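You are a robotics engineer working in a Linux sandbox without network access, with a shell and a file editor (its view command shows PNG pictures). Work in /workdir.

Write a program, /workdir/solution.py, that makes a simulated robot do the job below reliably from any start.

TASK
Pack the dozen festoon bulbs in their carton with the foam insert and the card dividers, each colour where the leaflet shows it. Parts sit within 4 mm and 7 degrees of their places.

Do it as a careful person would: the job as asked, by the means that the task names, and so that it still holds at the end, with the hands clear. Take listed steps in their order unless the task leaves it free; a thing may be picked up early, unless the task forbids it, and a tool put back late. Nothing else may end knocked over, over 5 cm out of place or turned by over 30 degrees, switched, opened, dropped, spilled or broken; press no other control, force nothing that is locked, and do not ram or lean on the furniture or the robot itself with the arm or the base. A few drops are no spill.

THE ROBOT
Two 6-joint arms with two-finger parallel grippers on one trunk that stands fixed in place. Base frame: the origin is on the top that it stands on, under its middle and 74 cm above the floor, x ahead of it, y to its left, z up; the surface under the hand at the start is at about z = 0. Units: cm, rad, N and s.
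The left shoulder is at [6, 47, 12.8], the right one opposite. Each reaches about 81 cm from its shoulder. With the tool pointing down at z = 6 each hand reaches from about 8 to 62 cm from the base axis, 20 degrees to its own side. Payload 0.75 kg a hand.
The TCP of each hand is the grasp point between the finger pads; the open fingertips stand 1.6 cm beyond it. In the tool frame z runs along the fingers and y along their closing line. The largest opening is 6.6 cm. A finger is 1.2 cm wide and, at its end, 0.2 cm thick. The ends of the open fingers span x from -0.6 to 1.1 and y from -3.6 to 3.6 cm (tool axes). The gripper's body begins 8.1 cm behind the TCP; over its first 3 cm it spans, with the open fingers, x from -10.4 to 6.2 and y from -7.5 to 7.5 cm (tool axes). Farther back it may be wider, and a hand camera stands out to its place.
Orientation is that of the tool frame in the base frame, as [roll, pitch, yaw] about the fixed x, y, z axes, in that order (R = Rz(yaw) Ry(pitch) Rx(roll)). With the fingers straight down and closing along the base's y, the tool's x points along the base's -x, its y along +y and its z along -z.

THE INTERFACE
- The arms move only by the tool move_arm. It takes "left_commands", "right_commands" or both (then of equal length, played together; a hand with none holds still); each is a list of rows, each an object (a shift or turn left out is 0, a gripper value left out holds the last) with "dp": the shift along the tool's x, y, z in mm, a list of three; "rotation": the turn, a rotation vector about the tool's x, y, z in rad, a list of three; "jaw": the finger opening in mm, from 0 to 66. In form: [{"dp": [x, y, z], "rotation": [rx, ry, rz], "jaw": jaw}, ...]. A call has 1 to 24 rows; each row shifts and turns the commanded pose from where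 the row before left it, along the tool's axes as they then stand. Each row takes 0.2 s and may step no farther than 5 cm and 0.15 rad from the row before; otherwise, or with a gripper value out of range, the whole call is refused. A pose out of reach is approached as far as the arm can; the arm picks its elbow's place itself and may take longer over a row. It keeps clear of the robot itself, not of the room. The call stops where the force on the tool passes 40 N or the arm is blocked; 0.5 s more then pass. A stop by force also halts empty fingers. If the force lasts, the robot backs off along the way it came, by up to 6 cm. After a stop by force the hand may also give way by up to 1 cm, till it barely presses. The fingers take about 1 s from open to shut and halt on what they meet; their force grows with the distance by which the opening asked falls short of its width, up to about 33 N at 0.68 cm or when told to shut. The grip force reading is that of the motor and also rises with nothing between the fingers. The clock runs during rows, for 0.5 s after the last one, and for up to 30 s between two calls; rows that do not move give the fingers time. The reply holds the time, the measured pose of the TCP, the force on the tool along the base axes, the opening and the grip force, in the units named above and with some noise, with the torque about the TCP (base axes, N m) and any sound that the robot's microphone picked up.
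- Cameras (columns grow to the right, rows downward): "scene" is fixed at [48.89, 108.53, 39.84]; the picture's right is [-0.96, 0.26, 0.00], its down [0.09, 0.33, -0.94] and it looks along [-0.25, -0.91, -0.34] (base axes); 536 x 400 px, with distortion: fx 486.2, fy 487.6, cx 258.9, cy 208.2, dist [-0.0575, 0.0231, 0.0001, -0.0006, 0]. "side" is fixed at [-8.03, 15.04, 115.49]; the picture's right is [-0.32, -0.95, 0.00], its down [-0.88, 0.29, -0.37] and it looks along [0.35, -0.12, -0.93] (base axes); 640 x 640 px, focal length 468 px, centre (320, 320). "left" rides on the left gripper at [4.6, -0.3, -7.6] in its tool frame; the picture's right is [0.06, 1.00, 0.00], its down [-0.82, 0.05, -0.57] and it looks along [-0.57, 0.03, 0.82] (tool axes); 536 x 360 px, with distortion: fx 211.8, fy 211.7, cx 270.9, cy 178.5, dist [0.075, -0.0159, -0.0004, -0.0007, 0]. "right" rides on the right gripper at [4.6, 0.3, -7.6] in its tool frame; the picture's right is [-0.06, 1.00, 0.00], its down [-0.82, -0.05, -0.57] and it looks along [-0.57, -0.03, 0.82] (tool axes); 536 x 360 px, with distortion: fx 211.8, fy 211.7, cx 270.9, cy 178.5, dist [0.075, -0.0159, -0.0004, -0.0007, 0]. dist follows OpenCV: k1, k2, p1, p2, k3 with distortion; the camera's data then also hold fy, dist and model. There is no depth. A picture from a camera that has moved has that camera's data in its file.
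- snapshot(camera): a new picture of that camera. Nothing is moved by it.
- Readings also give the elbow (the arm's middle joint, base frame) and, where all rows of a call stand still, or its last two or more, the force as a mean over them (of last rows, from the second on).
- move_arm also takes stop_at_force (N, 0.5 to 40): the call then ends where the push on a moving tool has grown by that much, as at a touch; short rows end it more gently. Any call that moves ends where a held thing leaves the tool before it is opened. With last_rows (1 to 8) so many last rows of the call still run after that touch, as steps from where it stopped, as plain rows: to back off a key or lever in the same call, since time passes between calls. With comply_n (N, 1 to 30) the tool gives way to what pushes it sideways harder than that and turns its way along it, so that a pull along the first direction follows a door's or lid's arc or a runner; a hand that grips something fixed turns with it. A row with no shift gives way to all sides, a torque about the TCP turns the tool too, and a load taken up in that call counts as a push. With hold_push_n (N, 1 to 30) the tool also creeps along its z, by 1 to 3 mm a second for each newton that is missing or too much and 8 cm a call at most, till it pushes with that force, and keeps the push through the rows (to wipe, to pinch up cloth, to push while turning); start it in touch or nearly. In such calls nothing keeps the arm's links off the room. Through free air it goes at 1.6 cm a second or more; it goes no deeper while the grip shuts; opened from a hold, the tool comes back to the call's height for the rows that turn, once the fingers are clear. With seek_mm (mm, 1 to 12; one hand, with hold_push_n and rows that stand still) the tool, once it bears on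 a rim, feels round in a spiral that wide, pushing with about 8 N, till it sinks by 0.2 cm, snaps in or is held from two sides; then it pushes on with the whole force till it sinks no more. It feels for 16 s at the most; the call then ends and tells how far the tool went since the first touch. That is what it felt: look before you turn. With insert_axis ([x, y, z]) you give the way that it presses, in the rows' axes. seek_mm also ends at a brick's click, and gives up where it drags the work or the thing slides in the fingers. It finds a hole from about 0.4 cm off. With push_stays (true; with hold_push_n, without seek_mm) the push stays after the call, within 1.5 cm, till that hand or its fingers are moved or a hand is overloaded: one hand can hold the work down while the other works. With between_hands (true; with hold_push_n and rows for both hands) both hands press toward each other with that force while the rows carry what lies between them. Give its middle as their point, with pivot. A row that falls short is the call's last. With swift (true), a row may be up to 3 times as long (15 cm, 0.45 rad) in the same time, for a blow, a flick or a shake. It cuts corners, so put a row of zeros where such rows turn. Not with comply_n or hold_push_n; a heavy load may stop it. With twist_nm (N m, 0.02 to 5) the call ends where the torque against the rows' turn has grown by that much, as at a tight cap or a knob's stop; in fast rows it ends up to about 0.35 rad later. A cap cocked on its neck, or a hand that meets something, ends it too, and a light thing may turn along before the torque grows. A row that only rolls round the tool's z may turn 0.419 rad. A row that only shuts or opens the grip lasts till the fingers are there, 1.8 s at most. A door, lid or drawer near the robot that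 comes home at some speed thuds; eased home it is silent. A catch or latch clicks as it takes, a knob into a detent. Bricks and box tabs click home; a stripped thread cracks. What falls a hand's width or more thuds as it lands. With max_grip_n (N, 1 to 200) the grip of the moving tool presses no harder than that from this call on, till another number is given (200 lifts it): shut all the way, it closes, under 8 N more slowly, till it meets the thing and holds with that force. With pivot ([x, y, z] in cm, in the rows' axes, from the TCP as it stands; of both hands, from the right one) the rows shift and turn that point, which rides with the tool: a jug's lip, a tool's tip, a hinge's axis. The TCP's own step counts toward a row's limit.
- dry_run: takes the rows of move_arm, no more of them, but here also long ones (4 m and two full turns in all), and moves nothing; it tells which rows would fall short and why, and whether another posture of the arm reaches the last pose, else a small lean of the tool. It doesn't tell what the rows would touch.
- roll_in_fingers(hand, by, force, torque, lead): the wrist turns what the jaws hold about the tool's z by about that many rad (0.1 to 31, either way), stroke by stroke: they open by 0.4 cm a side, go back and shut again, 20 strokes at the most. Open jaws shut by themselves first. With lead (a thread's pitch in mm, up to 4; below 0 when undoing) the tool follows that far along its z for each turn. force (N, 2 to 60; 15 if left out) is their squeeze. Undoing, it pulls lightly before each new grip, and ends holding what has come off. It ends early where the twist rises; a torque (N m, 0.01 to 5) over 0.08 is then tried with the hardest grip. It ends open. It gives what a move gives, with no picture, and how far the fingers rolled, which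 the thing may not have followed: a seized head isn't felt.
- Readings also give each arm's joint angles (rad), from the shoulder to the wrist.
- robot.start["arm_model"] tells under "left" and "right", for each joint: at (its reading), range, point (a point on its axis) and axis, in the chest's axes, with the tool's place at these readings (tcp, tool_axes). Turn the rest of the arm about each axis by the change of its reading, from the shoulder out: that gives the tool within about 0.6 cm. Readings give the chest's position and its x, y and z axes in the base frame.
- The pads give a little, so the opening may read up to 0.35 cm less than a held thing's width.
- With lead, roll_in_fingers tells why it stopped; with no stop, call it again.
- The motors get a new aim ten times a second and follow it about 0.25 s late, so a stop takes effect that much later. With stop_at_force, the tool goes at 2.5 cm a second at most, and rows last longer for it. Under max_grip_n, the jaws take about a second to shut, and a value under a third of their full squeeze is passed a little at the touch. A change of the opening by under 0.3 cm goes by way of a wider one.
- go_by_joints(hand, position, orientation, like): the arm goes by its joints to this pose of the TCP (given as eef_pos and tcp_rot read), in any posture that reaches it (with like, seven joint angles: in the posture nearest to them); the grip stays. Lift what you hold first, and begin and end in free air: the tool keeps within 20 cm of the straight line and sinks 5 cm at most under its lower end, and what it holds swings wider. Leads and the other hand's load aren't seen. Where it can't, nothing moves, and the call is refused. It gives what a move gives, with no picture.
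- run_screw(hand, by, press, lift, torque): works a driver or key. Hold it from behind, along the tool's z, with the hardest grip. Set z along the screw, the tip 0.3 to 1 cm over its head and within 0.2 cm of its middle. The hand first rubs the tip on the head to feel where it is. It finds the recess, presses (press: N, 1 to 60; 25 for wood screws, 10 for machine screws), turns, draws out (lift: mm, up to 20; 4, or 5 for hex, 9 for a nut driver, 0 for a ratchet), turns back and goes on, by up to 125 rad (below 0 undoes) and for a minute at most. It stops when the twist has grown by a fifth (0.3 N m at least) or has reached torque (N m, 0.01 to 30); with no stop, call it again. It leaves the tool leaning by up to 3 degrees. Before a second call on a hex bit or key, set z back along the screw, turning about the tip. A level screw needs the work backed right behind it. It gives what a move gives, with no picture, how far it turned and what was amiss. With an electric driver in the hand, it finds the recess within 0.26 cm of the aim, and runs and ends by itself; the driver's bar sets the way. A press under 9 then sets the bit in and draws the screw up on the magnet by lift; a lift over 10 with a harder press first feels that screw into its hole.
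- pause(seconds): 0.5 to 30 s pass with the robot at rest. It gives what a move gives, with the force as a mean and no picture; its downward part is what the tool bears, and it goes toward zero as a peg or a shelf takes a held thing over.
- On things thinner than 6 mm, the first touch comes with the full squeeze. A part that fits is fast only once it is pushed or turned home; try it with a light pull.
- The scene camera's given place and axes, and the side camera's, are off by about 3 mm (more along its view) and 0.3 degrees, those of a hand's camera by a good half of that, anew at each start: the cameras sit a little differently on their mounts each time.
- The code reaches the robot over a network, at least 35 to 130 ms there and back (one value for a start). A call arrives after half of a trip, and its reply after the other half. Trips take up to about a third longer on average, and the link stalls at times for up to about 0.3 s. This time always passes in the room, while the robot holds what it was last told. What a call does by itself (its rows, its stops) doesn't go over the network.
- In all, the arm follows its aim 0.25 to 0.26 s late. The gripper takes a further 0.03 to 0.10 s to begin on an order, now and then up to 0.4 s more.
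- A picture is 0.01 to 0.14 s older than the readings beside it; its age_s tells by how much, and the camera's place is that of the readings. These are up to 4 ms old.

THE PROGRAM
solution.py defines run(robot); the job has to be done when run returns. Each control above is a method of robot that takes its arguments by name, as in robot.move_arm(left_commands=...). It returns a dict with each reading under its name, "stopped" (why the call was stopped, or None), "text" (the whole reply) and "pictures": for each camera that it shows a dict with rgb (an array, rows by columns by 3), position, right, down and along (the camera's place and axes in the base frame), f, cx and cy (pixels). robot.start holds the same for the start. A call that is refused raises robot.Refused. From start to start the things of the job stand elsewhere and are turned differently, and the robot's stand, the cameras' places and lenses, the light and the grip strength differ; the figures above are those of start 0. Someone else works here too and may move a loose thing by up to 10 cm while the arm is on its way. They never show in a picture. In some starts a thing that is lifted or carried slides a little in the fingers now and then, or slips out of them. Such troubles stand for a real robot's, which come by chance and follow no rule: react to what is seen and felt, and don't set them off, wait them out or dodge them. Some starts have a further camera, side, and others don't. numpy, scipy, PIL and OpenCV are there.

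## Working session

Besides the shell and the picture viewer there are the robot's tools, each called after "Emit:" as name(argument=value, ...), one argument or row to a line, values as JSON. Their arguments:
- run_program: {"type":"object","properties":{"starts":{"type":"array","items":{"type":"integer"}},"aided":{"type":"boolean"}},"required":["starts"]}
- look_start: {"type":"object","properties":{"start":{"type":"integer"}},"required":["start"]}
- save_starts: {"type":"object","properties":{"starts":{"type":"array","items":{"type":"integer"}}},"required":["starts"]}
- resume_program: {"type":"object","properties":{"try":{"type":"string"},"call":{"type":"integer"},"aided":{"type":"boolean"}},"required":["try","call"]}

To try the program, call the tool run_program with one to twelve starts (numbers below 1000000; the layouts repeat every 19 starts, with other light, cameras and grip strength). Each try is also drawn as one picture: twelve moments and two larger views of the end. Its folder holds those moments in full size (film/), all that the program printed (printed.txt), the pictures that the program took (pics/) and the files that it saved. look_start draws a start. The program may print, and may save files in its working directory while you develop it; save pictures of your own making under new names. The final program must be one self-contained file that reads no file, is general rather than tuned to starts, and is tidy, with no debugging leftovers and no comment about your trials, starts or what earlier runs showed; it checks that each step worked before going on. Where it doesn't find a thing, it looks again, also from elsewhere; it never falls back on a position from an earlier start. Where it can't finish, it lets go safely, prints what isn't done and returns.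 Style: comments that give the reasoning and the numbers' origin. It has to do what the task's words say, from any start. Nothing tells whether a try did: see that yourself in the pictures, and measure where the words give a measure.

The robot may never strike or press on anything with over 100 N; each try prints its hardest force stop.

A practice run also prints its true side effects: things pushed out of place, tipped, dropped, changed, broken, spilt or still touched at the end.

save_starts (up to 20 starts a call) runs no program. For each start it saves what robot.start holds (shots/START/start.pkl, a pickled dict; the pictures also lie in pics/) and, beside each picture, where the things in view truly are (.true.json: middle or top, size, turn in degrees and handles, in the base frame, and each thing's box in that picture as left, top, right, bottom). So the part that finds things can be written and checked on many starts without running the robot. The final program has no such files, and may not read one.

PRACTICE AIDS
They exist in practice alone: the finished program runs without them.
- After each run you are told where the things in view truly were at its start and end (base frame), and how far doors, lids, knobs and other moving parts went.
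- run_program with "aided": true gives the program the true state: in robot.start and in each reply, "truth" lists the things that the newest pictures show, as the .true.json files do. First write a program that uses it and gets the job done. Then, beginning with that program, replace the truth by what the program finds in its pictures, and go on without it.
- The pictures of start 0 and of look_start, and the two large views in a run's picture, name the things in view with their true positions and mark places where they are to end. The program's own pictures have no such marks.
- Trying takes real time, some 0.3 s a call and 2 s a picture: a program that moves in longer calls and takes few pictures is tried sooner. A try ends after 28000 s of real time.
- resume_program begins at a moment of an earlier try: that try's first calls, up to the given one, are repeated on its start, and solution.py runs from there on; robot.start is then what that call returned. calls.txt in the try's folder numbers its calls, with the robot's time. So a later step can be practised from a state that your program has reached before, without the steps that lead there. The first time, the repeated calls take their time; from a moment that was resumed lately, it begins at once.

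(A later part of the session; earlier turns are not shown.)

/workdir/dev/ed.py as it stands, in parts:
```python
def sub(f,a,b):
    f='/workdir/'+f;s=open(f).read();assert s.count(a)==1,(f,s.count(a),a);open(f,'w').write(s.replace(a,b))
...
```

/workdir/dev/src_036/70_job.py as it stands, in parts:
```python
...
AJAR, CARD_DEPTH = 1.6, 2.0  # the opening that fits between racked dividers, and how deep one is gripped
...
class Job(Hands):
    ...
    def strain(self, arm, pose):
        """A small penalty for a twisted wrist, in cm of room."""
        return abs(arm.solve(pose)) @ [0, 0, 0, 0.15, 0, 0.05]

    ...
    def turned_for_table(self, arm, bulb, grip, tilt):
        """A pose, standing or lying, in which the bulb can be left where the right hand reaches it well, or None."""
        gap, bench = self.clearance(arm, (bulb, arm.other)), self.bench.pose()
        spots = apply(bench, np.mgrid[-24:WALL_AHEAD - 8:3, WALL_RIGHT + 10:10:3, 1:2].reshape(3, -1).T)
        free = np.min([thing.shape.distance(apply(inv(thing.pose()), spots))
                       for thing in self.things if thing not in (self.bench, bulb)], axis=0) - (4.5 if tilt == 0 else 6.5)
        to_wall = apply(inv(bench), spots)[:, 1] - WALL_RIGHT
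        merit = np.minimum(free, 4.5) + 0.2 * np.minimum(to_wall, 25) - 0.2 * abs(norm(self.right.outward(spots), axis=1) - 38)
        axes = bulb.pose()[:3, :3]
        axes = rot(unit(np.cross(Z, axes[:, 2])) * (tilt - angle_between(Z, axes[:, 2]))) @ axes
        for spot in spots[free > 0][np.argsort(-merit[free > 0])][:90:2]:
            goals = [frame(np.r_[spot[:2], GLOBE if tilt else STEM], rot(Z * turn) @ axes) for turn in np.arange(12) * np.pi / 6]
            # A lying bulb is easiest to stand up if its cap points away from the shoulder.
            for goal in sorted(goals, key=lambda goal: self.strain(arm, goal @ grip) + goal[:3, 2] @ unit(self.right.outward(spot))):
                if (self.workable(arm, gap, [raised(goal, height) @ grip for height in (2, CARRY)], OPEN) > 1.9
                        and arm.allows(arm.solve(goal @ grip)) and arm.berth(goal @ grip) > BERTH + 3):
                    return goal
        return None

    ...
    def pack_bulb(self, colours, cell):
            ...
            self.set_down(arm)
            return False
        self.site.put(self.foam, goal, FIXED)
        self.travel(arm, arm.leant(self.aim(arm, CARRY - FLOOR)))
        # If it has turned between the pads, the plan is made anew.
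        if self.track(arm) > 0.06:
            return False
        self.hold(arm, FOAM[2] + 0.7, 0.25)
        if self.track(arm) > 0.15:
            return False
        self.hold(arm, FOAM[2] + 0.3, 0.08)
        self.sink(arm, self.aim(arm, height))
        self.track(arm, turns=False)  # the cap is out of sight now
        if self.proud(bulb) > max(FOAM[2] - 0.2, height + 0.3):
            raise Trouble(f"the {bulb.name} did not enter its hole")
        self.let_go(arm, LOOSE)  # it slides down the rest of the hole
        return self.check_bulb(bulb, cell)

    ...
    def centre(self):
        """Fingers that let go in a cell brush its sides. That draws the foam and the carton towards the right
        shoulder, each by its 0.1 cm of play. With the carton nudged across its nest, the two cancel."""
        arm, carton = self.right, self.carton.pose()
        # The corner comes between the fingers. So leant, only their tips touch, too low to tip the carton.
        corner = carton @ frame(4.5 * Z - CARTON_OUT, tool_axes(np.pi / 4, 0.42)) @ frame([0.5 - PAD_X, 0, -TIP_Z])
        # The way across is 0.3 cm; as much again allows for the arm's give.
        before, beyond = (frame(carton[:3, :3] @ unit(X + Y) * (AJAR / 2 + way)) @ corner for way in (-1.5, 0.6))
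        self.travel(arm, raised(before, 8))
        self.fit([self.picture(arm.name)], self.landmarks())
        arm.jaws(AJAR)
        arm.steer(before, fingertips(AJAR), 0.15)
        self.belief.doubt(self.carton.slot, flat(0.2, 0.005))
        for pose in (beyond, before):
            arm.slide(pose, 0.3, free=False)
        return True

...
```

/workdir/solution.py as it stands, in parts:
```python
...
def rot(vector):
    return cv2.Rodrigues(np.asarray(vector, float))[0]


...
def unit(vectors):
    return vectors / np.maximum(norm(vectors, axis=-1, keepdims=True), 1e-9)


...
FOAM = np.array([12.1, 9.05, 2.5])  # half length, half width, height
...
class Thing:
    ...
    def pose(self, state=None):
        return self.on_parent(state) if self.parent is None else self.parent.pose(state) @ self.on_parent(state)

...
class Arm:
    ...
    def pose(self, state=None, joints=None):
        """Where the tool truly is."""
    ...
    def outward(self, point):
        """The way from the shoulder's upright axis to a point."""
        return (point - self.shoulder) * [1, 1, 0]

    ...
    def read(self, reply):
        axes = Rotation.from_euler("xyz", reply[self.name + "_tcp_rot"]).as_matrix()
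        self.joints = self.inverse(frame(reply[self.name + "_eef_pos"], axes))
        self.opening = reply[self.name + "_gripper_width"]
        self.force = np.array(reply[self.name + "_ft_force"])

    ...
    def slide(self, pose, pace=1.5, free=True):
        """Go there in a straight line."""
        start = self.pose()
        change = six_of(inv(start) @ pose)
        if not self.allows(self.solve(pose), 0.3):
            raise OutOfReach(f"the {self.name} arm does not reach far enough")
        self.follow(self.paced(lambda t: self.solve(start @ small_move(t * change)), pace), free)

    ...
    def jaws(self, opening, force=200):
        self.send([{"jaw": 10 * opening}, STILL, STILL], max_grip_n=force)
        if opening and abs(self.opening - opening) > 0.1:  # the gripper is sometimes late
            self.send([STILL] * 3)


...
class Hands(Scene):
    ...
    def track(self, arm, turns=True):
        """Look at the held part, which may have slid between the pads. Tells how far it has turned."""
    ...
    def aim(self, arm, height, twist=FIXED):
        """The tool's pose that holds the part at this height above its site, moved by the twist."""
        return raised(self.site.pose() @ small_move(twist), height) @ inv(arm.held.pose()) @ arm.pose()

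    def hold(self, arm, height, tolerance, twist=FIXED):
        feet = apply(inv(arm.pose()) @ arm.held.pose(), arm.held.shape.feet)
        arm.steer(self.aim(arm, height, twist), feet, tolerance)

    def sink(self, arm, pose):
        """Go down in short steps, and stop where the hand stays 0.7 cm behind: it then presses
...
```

View /workdir/v/a.png

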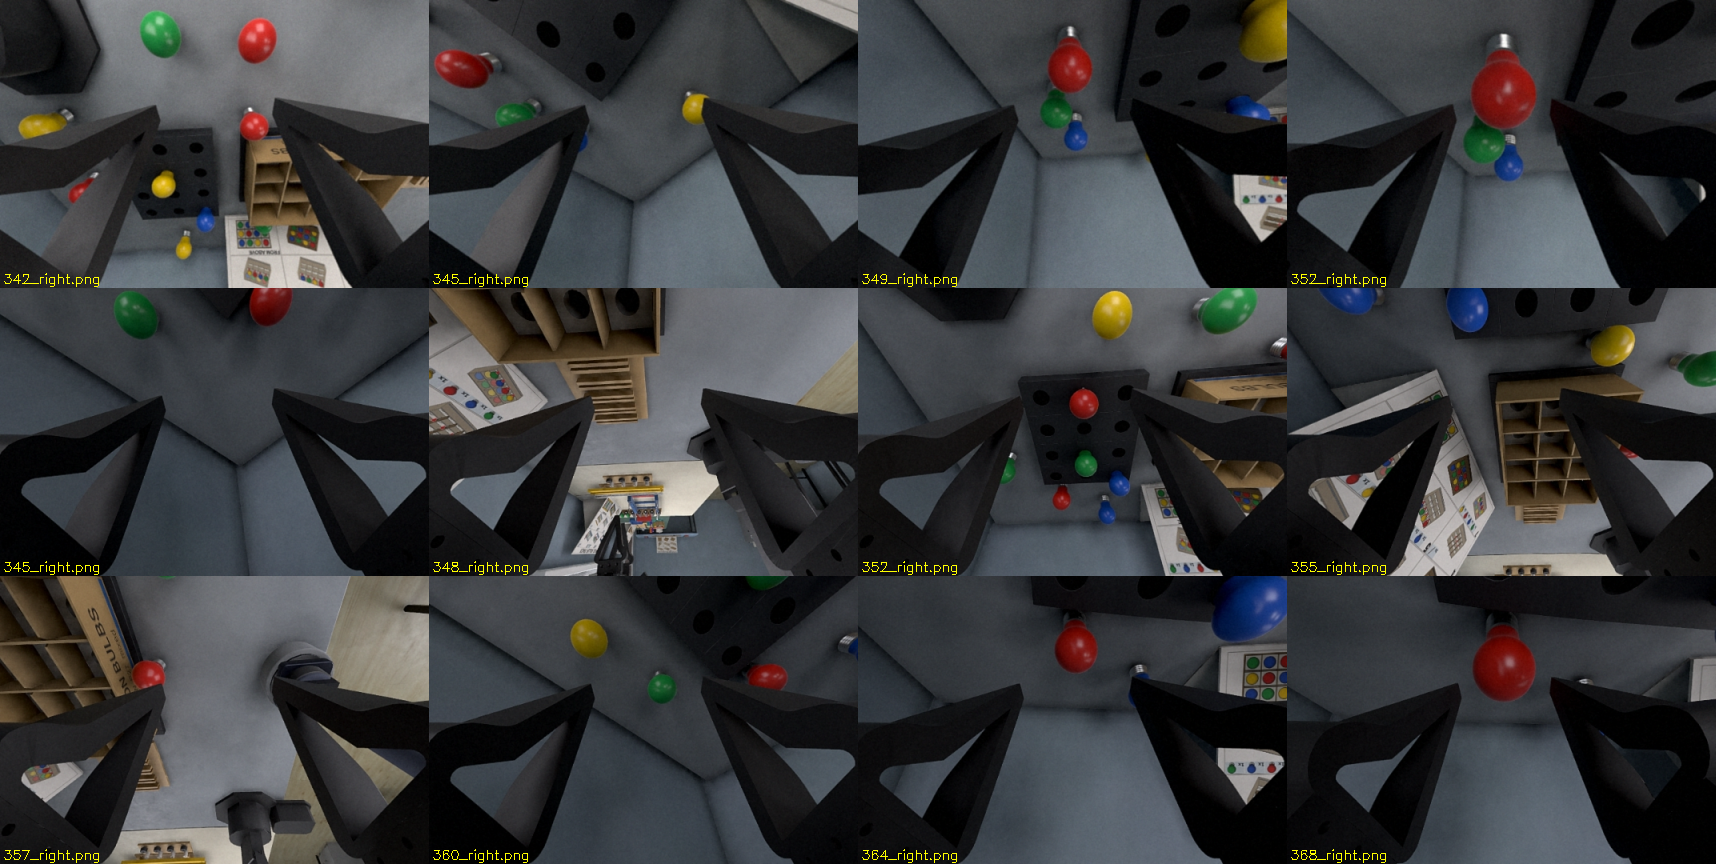

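```bash
cd /workdir; python - <<'EOF'
import glob,json,re
for s in (236,238,246):
    fs=sorted(glob.glob(f'/workdir/runs/036_start{s}/pics/*.png'),key=lambda f:int(f.split('/')[-1].split('_')[0]))
    print(s,' '.join(f.split('/')[-1].split('_')[0]+f.split('_')[-1][0] for f in fs if 0<int(f.split('/')[-1].split('_')[0])<330))
EOF
for r in 019_start33 019_start43 033_start218; do grep -B6 "held thing left" runs/$r/log.txt | grep -v "^[0-9]* *mv" | cut -c1-140 | head -6; done; sed -n 250,266p src/50_scene.py; grep -n "def in_carton" -A4 src/50_scene.py
```

```text
236 004s 005s 006l 007r 010r 012r 013s 014s 017l 021l 025l 027l 030l 038l 039r 042l 043r 051l 052r 065l 066r 074l 075r 082l 085l 088l 090l 096l 097r 106l 107r 113l 114r 120l 121r 125l 128l 131l 134l 140l 141r 149l 150r 158l 159r 165l 166r 171l 174l 177l 179l 188l 189r 192r 195r 198r 203r 207r 208l 214r 216l 229r 230l 236l 237r 244l 247l 250l 252l 261l 262r 264r 267r 269r 274r 279r 280l 287r 288l 301r 302l 307l 308r 316l 319l 321l 323l 328l 329r
238 004s 005s 006l 007r 010r 012r 013s 014s 017l 021l 025l 027l 030l 039l 040r 042l 043r 054l 055r 069l 070r 078l 079r 086l 089l 092l 094l 100l 101r 110l 111r 118l 119r 125l 126r 130l 133l 135l 138l 144l 145r 153l 154r 165l 166r 172l 173r 178l 181l 185l 189l 197l 198r 201r 204r 206r 210r 215r 216l 222r 223l 235r 236l 241l 242r 250l 254l 258l 260l 264l 265r 272l 273r 284l 285r 291l 292r 294l 297l 300l 302l 307l 308r 314l 315r 326l 327r
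246 004s 005s 006l 007r 010r 012r 013s 014s 016l 021l 026l 028l 031l 037l 038r 041l 042r 056l 057r 070l 071r 079l 080r 087l 090l 093l 095l 101l 102r 111l 112r 123l 124r 130l 131r 135l 138l 141l 144l 150l 151r 159l 160r 167l 168r 174l 175r 179l 183l 185l 188l 196l 197r 200r 203r 206r 210r 215r 216l 222r 223l 236r 237l 243l 244r 251l 255l 257l 259l 263l 264r 271l 272r 283l 284r 290l 291r 293l 296l 298l 300l 305l 306r 312l 313r 324l 325r
522 > recover t=1270
522 > rise left t=1270
523 > rise right t=1274
523 > travel left t=1274
524 > travel right t=1281
525 !! stopped in row 13 (right hand): the held thing left the tool; the commanded pose is now the measured one ['stopped in row 13 (right h
23 steer 1 miss [-0.01 0.07 -0.07] max 0.10 F [1.9 -0.5 3.1]
24 FIT le fo96 | left -0.75 42.80 3.07 / -179.8 -0.2 171.4 d[0.02 0. -0.01] 0.1
24 steer 0 miss [-0.03 0.04 -0.06] max 0.08 F [1.9 -0.5 3.1]
25 jaw [(3.43, 18.0)]
26 FIT le fo98 | foam -0.06 48.88 -0.00 / 0.0 0.0 81.5 d[0.11 -0.03 -0.01] 0.1
26 > rise left t=101
485 > travel right t=1321
490 FIT ri+le ca82 tr71 lo72 lo71 sh61 sh70 sh82 fo74 gr81 | green -0.02 9.00 15.89 / 0.2 -0.3 -113.0 d[-0.01 -0.02 -0.05] 0.4
490 TRACK green bulb 0.81 0.02 -0.00 0.01 / 0.3 -0.1 -0.1 proud 9.92
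490 > hold right 3.2 0.25 t=1333
491 !! stopped in row 9 (right hand): the held thing left the tool; the commanded pose is now the measured one ['stopped in row 9 (right han
491 TROUBLE in hold the right arm was stopped: stopped in row 9 (right hand): the held thing left the tool; the commanded pose is now the me
                clear &= ~other.shape.hides(apply(back, eye), apply(back, eye + 9 * (points - eye)))
        rays = unit(points - eye)
        balls = centre - eye - np.reshape([1.6, 2.2], (2, 1, 1)) * ups
        neck = ((balls * balls).sum(2, keepdims=True) - (balls @ rays.T) ** 2 < 1.42 ** 2).any(0)
        neck &= clear & (norm(np.cross(centre - eye, rays), axis=1) > GLOBE)
        return 0.2 ** 2 * neck @ (2 * self.colours_at(view, points)[:, bulb.shape.colour] - 1)

    def likeliest_axis(self, views, bulb, tilts=np.arange(0.15, 2, 0.15)):
        """The bulb's axis as these pictures show it, and by how much that suits them better than
        the believed one. Glints and shadows alone make up to 1.3 cm2."""
        ups = np.array([bulb.pose()[:3, 2]] + [rot(Z * yaw) @ rot(Y * tilt) @ Z for tilt in tilts for yaw in np.arange(72) * np.pi / 36])
        match = sum(self.neck_match(view, bulb, ups) for view in views)
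        gains, ups = match[1:] - match[0], ups[1:]
        alike = (gains > gains.max() - 0.3) & (ups @ ups[gains.argmax()] > 0.9)
        return unit(ups[alike].mean(0)), gains.max()

    def spot_bulbs(self, view):
238:    def in_carton(self, point):
239-        return (abs(apply(inv(self.carton.pose()), point)) < CARTON_OUT)[:2].all()
240-
241-    def neck_match(self, view, bulb, ups):
242-        """For each direction of the bulb's axis: the area (cm2) of its neck that would then show beside
```

```bash
cd /workdir; for s in 236 237 238 239 240 241 242 243 245 246; do echo $s $(ls runs/036_start$s/pics/*_right.png | sort -V | tail -6 | xargs -n1 basename | cut -d_ -f1); done; sed -n '772,788p' runs/036_start238/calls.txt | tr '\n' ';'; echo; sed -n '785,801p' runs/036_start246/calls.txt | tr '\n' ';'; echo;  sed -n '794,810p' runs/036_start236/calls.txt | tr '\n' ';'; echo; sed -n '447,458p' runs/036_start246/calls.txt | tr '\n' ';'; echo; grep -n "def send" -A32 src/40_arm.py
```

```text
236 794 797 808 810 813 815
237 851 853 865 867 870 872
238 773 776 787 789 791 793
239 894 896 909 911 913 915
240 793 795 809 811 813 815
241 812 816 828 830 832 834
242 866 870 883 885 887 889
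243 933 936 947 949 951 953
245 846 849 860 862 864 866
246 785 789 800 803 805 807



447 737.4 s move_arm;448 737.6 s snapshot;449 737.7 s snapshot;450 740.3 s move_arm;451 742.6 s move_arm;452 743.6 s move_arm;453 745.1 s move_arm;454 745.2 s snapshot;455 745.3 s snapshot;456 752.5 s move_arm;457 752.6 s snapshot;458 755.1 s move_arm;
234:    def send(self, rows, **options):
235-        for first in range(0, len(rows), 24):
236-            before = self.joints
237-            reply = self.robot.move_arm(**{self.name + "_commands": rows[first:first + 24]}, **options)
238-            self.read(reply)
239-            self.other.read(reply)
240-            self.belief.forget(self.rest, self.REST, np.exp(-norm(self.joints - before)))
241-            if reply["stopped"]:
242-                self.aim = self.joints
243-                raise Trouble(f"the {self.name} arm was stopped: {reply['stopped']}")
244-            if "out of reach" in reply["text"]:  # the rest of the rows is dropped
245-                self.aim = self.joints + self.lag(self.joints, np.sign(self.joints - before))
246-                raise OutOfReach(f"the {self.name} arm came too close to the robot")
247-
248-    def lag(self, joints, way):
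249-        """How far the joints stay behind their aims as they turn one way (1) or the other (-1).
250-        A joint that is to stand (0) is aimed halfway, where friction holds it best."""
251-        stretch = max(norm((self.forward(joints)[2] - self.shoulder)[:2]) - 20, 0)
252-        lags = self.SAG + way * self.friction
253-        lags[1] += (0.00032 * way[1] - 0.00054) * stretch  # the shoulder's grow with its load
254-        return lags
255-
256-    def follow(self, path, free=True):
257-        """Go through these joint positions, each aimed beyond by what friction holds back."""
258-        rows, before, way = [], self.joints, np.zeros(6)
259-        for joints in path:
260-            turning = abs(joints - before) > 0.4 * self.SCATTER
261-            way = np.where(turning, np.sign(joints - before), way)
262-            before = np.where(turning, joints, before)
263-            aim = joints + self.lag(joints, way)
264-            step = six_of(inv(self.forward(self.aim)[0]) @ self.forward(aim)[0])
265-            count = int(max(norm(step[:3]) / 4.8, norm(step[3:]) / 0.145)) + 1  # a row's limits
266-            rows += rows_through([small_move(step * share) for share in np.linspace(0, 1, count + 1)])
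```

```bash
cd /workdir; for s in 236 238 243 245 246; do echo -n "$s: "; tail -26 runs/036_start$s/calls.txt | awk '{printf "%s%.1f ", substr($4,1,1), $2-p; p=$2}'; echo; done
python - <<'EOF'
for s in (238,246):
    L=[l.split() for l in open(f'/workdir/runs/036_start{s}/calls.txt')]
    print(s,''.join(l[3][0] if l[3][0]=='s' else '.' for l in L))
EOF
sed -n 266,330p src/40_arm.py
```

```text
236: m1234.4 m1.4 s0.1 s0.2 m7.1 m1.4 s0.1 m2.2 m2.7 m3.2 m2.9 m1.9 m2.2 m2.1 m2.2 m5.3 m2.2 s0.1 m6.4 s0.1 m6.8 s0.1 m6.5 s0.1 m5.2 m4.9 
238: m1162.2 m1.5 s0.1 s0.2 m7.2 m1.4 s0.1 m2.3 m2.7 m3.2 m1.6 m1.4 m2.3 m1.9 m1.8 m5.4 m2.4 s0.1 m6.2 s0.2 m6.7 s0.1 m6.4 s0.1 m5.3 m5.6 
243: m1487.6 m1.4 s0.0 s0.1 m10.6 m1.3 s0.1 m2.9 m2.6 m3.0 m2.9 m1.3 m2.2 m2.0 m1.8 m5.5 m2.0 s0.1 m6.3 s0.1 m6.7 s0.1 m6.8 s0.0 m5.2 m5.2 
245: m1310.5 m1.5 s0.1 s0.2 m10.8 m1.5 s0.1 m2.4 m2.7 m3.3 m2.9 m1.4 m2.4 m2.0 m1.9 m5.1 m2.3 s0.2 m7.7 s0.2 m7.4 s0.1 m7.3 s0.1 m5.5 m5.4 
246: m1211.8 s0.2 s0.1 m7.0 m5.4 m1.8 s0.1 m2.3 m2.6 m3.3 m1.4 m1.5 m2.3 m1.8 m1.8 m5.1 m2.4 s0.2 m6.4 s0.1 m6.6 s0.1 m6.0 s0.2 m4.8 m5.3 
238 ..ssss.s.sss.s..s..s.s.s......ss.ss........ss...........ss......ss....s..s.s.s....ss.......ss.....ss....ss..s..s.s.s....ss.......ss.........ss....ss...s..s...s..s......ss.s..s.s...s...ss.....ss..........ss....ss......s..s...s.s...ss.....ss..........ss....ss.s..s..s.s...ss.....ss..........ss....ss.s..s.s..s...s..s..s.s....ss.ss.....ss....ss.s..s.s.s....ss.ss........ss....ss..s..s..s..s....ss.ss.....ss....ss.s..s......s.s....ss.ss....ss....ss......s..s.s.s....ss..ss......ss....ss..s...s....s.s....ss.ss.....ss....ss.s..s.s.s...ss.ss.....ss....ss.s..s.s.s....ss.ss......ss....ss.....s..s.s.s.....ss.ss........ss....ss..s..s.s..s...ss.ss....ss....ss.....s..s.s.s.....ss.ss........ss....ss.s..s..s.s...ss.ss....ss....ss..s..........s.s.s.s..
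246 ..ssss.s.sss.s..s...s.s.s....ss.ss...........ss..........ss......ss....s..s.s.s....ss.......ss.........ss....ss..s..s..s.s....ss.......ss.....ss....ss...s..s.s..s......ss.s..s..s...s...ss.....ss...........ss....ss......s..s.s.s...ss.....ss..........ss....ss.s..s.s.s...ss.....ss..........ss....ss.s..s.s..s.s..s..s..s.s..s..s...s.s.s.....ss.ss....ss....ss.s..s..s.s...ss.ss.........ss....ss.s..s.s...s...ss.ss...ss....ss.s..s....s.s....ss.ss......ss....ss.s..s.s.s....ss.ss.....ss....ss.s..s.s.s...ss.ss....ss....ss..s..s.s.s...ss.ss.......ss....ss...s..s..s.s....ss.ss......ss....ss.........s...s.s.s....ss.ss......ss....ss.....s..s.s.s.....ss.ss.....ss....ss....s..s.s.s......ss.ss......ss....ss..s..s.s.s......ss.ss......ss....ss...s..........s.s.s.s..
            rows += rows_through([small_move(step * share) for share in np.linspace(0, 1, count + 1)])
            self.aim = aim
        self.send(rows + [STILL] * (len(rows) > 2))
        if norm((self.forward(path[-1])[0] - self.forward(self.joints)[0])[:3, 3]) > 3:  # twice what friction does
            raise Trouble(f"the {self.name} hand met something")
        # Rows only tell changes, so the commanded pose is not known exactly. In free air, where friction
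        # alone reads under 25 N, a miss corrects it; at the shoulder and the elbow also the friction.
        if free and norm(self.force) < 25:
            correction = 0.42 * (path[-1] - self.joints)
            rubbing = correction * way * [0, 0.35, 0.12, 0, 0, 0]
            self.friction = np.clip(self.friction + rubbing, 0, 2 * self.FRICTION)
            self.aim = self.aim - correction + way * rubbing

    def paced(self, joints_at, pace):
        """Samples of a way, joints_at(0 to 1), that start and end gently and step at most `pace` cm
        and 0.1 rad, which leaves room for the friction's share under a row's limit."""
        count = 1
        while True:
            share = np.arange(count + 1) / count
            path = [joints_at(t) for t in share - 0.1 * np.sin(2 * np.pi * share)]
            poses = [self.forward(joints)[0] for joints in path]
            steps = np.array([six_of(inv(a) @ b) for a, b in zip(poses, poses[1:])])
            over = max(norm(steps[:, :3], axis=1).max() / pace, norm(steps[:, 3:], axis=1).max() / 0.1)
            if over <= 1:
                return path[1:]
            count = int(count * over) + 1

    def swing(self, joints):
        """Go there by the joints."""
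        start = self.joints
        self.follow(self.paced(lambda t: start + t * (joints - start), 2.5 if self.held else 3.3))

    def slide(self, pose, pace=1.5, free=True):
        """Go there in a straight line."""
        start = self.pose()
        change = six_of(inv(start) @ pose)
        if not self.allows(self.solve(pose), 0.3):
            raise OutOfReach(f"the {self.name} arm does not reach far enough")
        self.follow(self.paced(lambda t: self.solve(start @ small_move(t * change)), pace), free)

    def miss(self, pose, points):
        """How far these points of the tool's frame are from where they would be at the pose."""
        return apply(pose, points) - apply(self.pose(), points)

    def nudge(self, pose, points):
        """Make up a small miss of these points with those joints that do more good than harm."""
        def misses(joints):
            now = self.pose(None, joints)
            shifts = (apply(pose, points) - apply(now, points)) * [1, 1, 0.4] / np.sqrt(len(points))
            return np.r_[shifts.ravel(), 4 * six_of(inv(now) @ pose)[3:]]

        miss = misses(self.joints)
        slopes = np.array([miss - misses(self.joints + step) for step in 1e-4 * np.eye(6)]).T / 1e-4
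        plans = []
        for used in list(itertools.product((0, 1), repeat=6))[1:]:
            change = np.linalg.lstsq(slopes * used, miss, rcond=None)[0]
            plans.append((norm(miss - slopes @ change) ** 2 + norm(slopes * used * self.SCATTER) ** 2, change))
        self.follow([self.joints + min(plans, key=lambda plan: plan[0])[1]])

    def steer(self, pose, points, tolerance, tries=6):
        """Go there, and correct until the points are within the tolerance (2.5 times that in height)."""
        for _ in range(tries):
            miss = self.miss(pose, points)
            if norm(miss * [1, 1, 0.4], axis=1).max() < tolerance:
                break
```

```bash
cd /workdir
python - <<'EOF'
exec(open('dev/ed.py').read())
sub('src/70_job.py','''        if self.track(arm) > 0.15:
            return False
        self.hold(arm, FOAM[2] + 0.3, 0.08)
        self.sink(arm, self.aim(arm, height))
        self.track(arm, turns=False)  # the cap is out of sight now
''','''        # In the dark cell the neck hardly shows, as if it had turned out of sight. So only shifts are followed there.
        self.track(arm, turns=False)
        self.hold(arm, FOAM[2] + 0.3, 0.08)
        self.sink(arm, self.aim(arm, height))
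        self.track(arm, turns=False)
''')
sub('src/70_job.py','''        for pose in (beyond, before):
            arm.slide(pose, 0.3, free=False)
''','''        arm.slide(beyond, 0.3, free=False)
        arm.jaws(2 * AJAR)
        arm.slide(before, 0.3, free=False)
''')
sub('src/50_scene.py','''        ups = np.array([bulb.pose()[:3, 2]] + [rot(Z * yaw) @ rot(Y * tilt) @ Z for tilt in tilts for yaw in np.arange(72) * np.pi / 36])
''','''        yaws = np.arange(72) * np.pi / 36
        ups = np.array([bulb.pose()[:3, 2]] + [rot(Z * yaw) @ rot(Y * tilt) @ Z for tilt in tilts for yaw in yaws])
''')
sub('src/70_job.py','''            for goal in sorted(goals, key=lambda goal: self.strain(arm, goal @ grip) + goal[:3, 2] @ unit(self.right.outward(spot))):
''','''            out = unit(self.right.outward(spot))
            for goal in sorted(goals, key=lambda goal: self.strain(arm, goal @ grip) + goal[:3, 2] @ out):
''')
EOF
dev/build.sh final; cp solution.py dev/sol_037.py; rm -rf dev/src_037; cp -r src dev/src_037; diff dev/sol_036.py solution.py; cat runs/024_start100/printed.txt; sed -n 140,238p src/50_scene.py; sed -n '267,$p' src/50_scene.py
```

```text
2088 solution.py
1201c1201,1202
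<         ups = np.array([bulb.pose()[:3, 2]] + [rot(Z * yaw) @ rot(Y * tilt) @ Z for tilt in tilts for yaw in np.arange(72) * np.pi / 36])
---
>         yaws = np.arange(72) * np.pi / 36
>         ups = np.array([bulb.pose()[:3, 2]] + [rot(Z * yaw) @ rot(Y * tilt) @ Z for tilt in tilts for yaw in yaws])
1869c1870,1871
<             for goal in sorted(goals, key=lambda goal: self.strain(arm, goal @ grip) + goal[:3, 2] @ unit(self.right.outward(spot))):
---
>             out = unit(self.right.outward(spot))
>             for goal in sorted(goals, key=lambda goal: self.strain(arm, goal @ grip) + goal[:3, 2] @ out):
1967,1968c1969,1970
<         if self.track(arm) > 0.15:
<             return False
---
>         # In the dark cell the neck hardly shows, as if it had turned out of sight. So only shifts are followed there.
>         self.track(arm, turns=False)
1971c1973
<         self.track(arm, turns=False)  # the cap is out of sight now
---
>         self.track(arm, turns=False)
1992,1993c1994,1996
<         for pose in (beyond, before):
<             arm.slide(pose, 0.3, free=False)
---
>         arm.slide(beyond, 0.3, free=False)
>         arm.jaws(2 * AJAR)
>         arm.slide(before, 0.3, free=False)
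Trying again: the yellow bulb did not enter its hole.
Trying again: the right arm was stopped: stopped in row 7 (right hand): the held thing left the tool; the commanded pose is now the measured one.
Trying again: there is no room to grip the red bulb.
The carton is packed.
        best = max(best + np.mgrid[-2:3, -2:3, :1].reshape(3, -1).T, key=cover)
        self.bench.put(None, frame(best), [1.5, 1.5, 0, 0, 0, 0.05])

    def spot_hand(self, view):
        """A hand can be turned by 10 degrees from how it is read, which is farther than edges are
        followed. So it is first turned until that outline covers the most brown in its picture."""
        arm, cover_from = view.camera.parent, brown_cover(view)
        back, best = inv(self.bench.pose()), arm.pose()
        for step in (0.08, 0.03, 0.015):
            poses = [best @ frame(axes=rot(step * turn)) for turn in np.mgrid[-2:3, -2:3, -2:3].reshape(3, -1).T]
            best = max(poses, key=lambda pose: cover_from(back @ pose @ arm.mount))
        self.belief.learn(lambda state: six_of(inv(best) @ arm.pose(state))[3:], 0.025)

    def spot_foam(self, views):
        """Put the foam where its top's edges match best in these pictures, laid flat on its plane."""
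        cell = 0.25
        ground = np.mgrid[5:75:cell, 5:85:cell, FOAM[2]:FOAM[2] + 1][..., 0].transpose(1, 2, 0)
        slopes = 0
        for view in views:
            points = apply(inv(view.camera.pose()), ground)
            pixels = view.project(points)
            light = cv2.GaussianBlur(np.log(sample(view.rgb, pixels).min(2) + 30), (0, 0), 1)
            slope = np.stack(np.gradient(light), -1) * (view.shows(pixels) & (points[..., 2] > 1))[..., None]
            slopes = slopes + np.float32(cv2.GaussianBlur(slope / (norm(slope, axis=2, keepdims=True) + 0.03), (0, 0), 1.2))
        edges = foam_shape().edges
        half, found = int(16 / cell), []
        for yaw in np.arange(60) * np.pi / 60:
            axes = rot(Z * yaw)
            pattern = np.zeros((2 * half + 1, 2 * half + 1, 2), np.float32)
            spots = np.int32(np.round(edges[:, :3] @ axes[:2].T / cell)) + half
            np.add.at(pattern, tuple(spots.T), -edges[:, 6:9] @ axes[:2].T / len(edges))
            match = cv2.matchTemplate(slopes, pattern, cv2.TM_CCORR)
            row, column = np.unravel_index(match.argmax(), match.shape)
            found.append((match.max(), frame(ground[row + half, column + half] * [1, 1, 0], axes)))
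        if self.foam not in self.things:
            self.things.append(self.foam)
        self.foam.put(None, max(found, key=lambda pair: pair[0])[1], flat(0.8, 0.05))

    def spot_leaflet(self, views):
        """Put the leaflet where it is brightest inside its rim, compared with outside."""
        rim = self.leaflet.shape.edges[::10]
        probes = np.array([rim[:, :3] + way * rim[:, 6:9] for way in (-0.8, 0.8, 2)])
        lean = rot(-Y * np.pi / 3)
        poses = self.bench.pose() @ np.array([frame([x, y, 0.5], rot(Z * yaw) @ lean) for x, y, yaw in itertools.product(
            range(12, 25), range(-14, 18), np.linspace(-0.2, 0.2, 9))])
        contrast = 0
        for view in views:
            seen = inv(view.camera.pose()) @ poses
            pixels = view.project(probes @ seen[:, None, :3, :3].swapaxes(2, 3) + seen[:, None, None, :3, 3])
            light = np.log(sample(view.rgb.min(2), pixels) + 20)
            step = np.tanh(4 * (light[:, 0] - light[:, 1:].max(1)))
            contrast = contrast + ((step - 0.2) * view.shows(pixels).all(1)).sum(1)
        self.leaflet.put(self.bench, poses[contrast.argmax()], [0.6] * 3 + [0.025] * 3)
        # The sheet is no precise part, so nothing else is corrected by it.
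        kept = self.belief.mean.copy(), self.belief.cov.copy()
        share = self.fit(views, [self.leaflet]).get(self.leaflet, 0)
        found = inv(self.bench.pose()) @ self.leaflet.pose()
        self.belief.mean, self.belief.cov = kept
        self.leaflet.put(self.bench, self.bench.pose() @ found, FIXED)
        paper = apply(self.leaflet.pose(), np.mgrid[2:28:0.7, -19:19:0.7, 0.1:1].reshape(3, -1).T)
        for view in views:  # its paper is the surest white
            seen = apply(inv(view.camera.pose()), paper[self.sees(view, paper, 0)])
            if share > FOUND and len(seen) > 200:
                cast = self.casts[view.camera.name]
                self.casts[view.camera.name] = colour_cast(cast * sample(view.rgb, view.project(seen)))

    def sees(self, view, points, size, camera=None, spare=()):
        """Which balls of this size round these points the camera sees, from its place or another."""
        camera = view.camera.pose() if camera is None else camera
        seen = apply(inv(camera), points)
        around = seen[:, None] + size * np.array([X, -X, Y, -Y])
        clear = view.shows(view.project(around)).all(1) & (seen[:, 2] > 3)
        for thing in self.things:
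            if thing not in spare:
                back = inv(thing.pose())
                clear &= ~thing.shape.hides(apply(back, camera[:3, 3]), apply(back, points))
        return clear

    def colours_at(self, view, points):
        pixels = view.project(apply(inv(view.camera.pose()), points))
        return glassness(sample(view.rgb, pixels)) * view.shows(pixels)[..., None]

    def read_chart(self, view):
        """The colours in the leaflet's view from above, far row first, or None."""
        dots = np.array([[row, column, 0] for row in (1, 0, -1) for column in (1.5, 0.5, -0.5, -1.5)]) * CHART_PITCH
        shifts = np.mgrid[-2:2.1:0.2, -2:2.1:0.2, :1].reshape(3, -1).T
        spots = CHART + shifts[:, None, None] + dots[:, None] + 0.45 * np.array([X, -X, Y, -Y])
        shown = self.colours_at(view, apply(self.leaflet.pose(), spots)).mean(2)
        shown = shown[shown.max(2).sum(1).argmax()]
        return shown.argmax(1).tolist() if shown.max(1).min() > 0.7 else None

    @property
    def bulbs(self):
        return [thing for thing in self.things if isinstance(thing.shape, BulbShape)]

    def loose_bulbs(self):
        return [bulb for bulb in self.bulbs if bulb.parent is self.bench]

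    def in_carton(self, point):
    def spot_bulbs(self, view):
        """Bring the list of loose bulbs up to date with a picture from a hand."""
        camera, bench, spotted = view.camera.pose(), self.bench.pose(), {}
        for bulb in self.loose_bulbs():
            probes = bulb.pose()[:3, 3] + np.r_[np.eye(3), -np.eye(3)]
            if (self.sees(view, probes, 0.5, spare=[bulb]).all()
                    and self.colours_at(view, probes)[:, bulb.shape.colour].mean() < 0.25):
                self.forget(bulb)
        for colour, ray, angle in find_globes(view):
            way = GLOBE / np.sin(angle)
            centre, ray = apply(camera, ray * way), camera[:3, :3] @ ray
            if way > 42 or not 0.5 < centre[2] < (11.5 if self.in_carton(centre) else 8) or apply(inv(bench), centre)[1] > 45:
                continue
            # The way to a globe is far less sure than its direction, above all if it is half hidden.
            offs = {bulb: bulb.pose()[:3, 3] - centre for bulb in self.bulbs if bulb.shape.colour == colour}
            near = [bulb for bulb, off in offs.items()
                    if norm(off) < 4.4 or bulb.parent is not self.bench and norm(np.cross(off, ray)) < 2.5]
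            bulb = min(near, key=lambda bulb: norm(offs[bulb]), default=None)
            if bulb is None:
                bulb = self.add(COLOURS[colour] + " bulb", BulbShape(colour), self.bench)
            elif bulb.parent is not self.bench or way > max(bulb.seen_from, 22) and norm(np.cross(offs[bulb], ray)) < 1:
                continue
            height = GLOBE if centre[2] < (GLOBE + STEM) / 2 else STEM + 0.1
            height = np.clip(height, centre[2] - way ** 2 / 800, centre[2] + way ** 2 / 800)
            bulb.seen_from = way
            spotted.setdefault(bulb, bulb.pose()[:3, :3])
            bulb.put(self.bench, frame(centre + ray * (height - centre[2]) / ray[2]), FIXED)
        for bulb, axes in spotted.items():
            centre = bulb.pose()[:3, 3]
            on_table = centre[2] < (GLOBE + STEM) / 2
            up, gain = self.likeliest_axis([view], bulb, *[[LYING]] * int(on_table))
            tilted = on_table or gain > 2 and bulb.seen_from < 25  # it may also lie on the tray, or lean in a cell
            # It keeps its turn about its own axis, so that a grip that is planned on it stays valid.
            bulb.put(self.bench, frame(centre, turn_onto(axes[:, 2], up if tilted else Z) @ axes), FIXED)

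    def forget(self, part):
        """It is no longer known where the part is."""
        part.put(None, np.eye(4), FIXED)
        self.things = [thing for thing in self.things if thing is not part]
```

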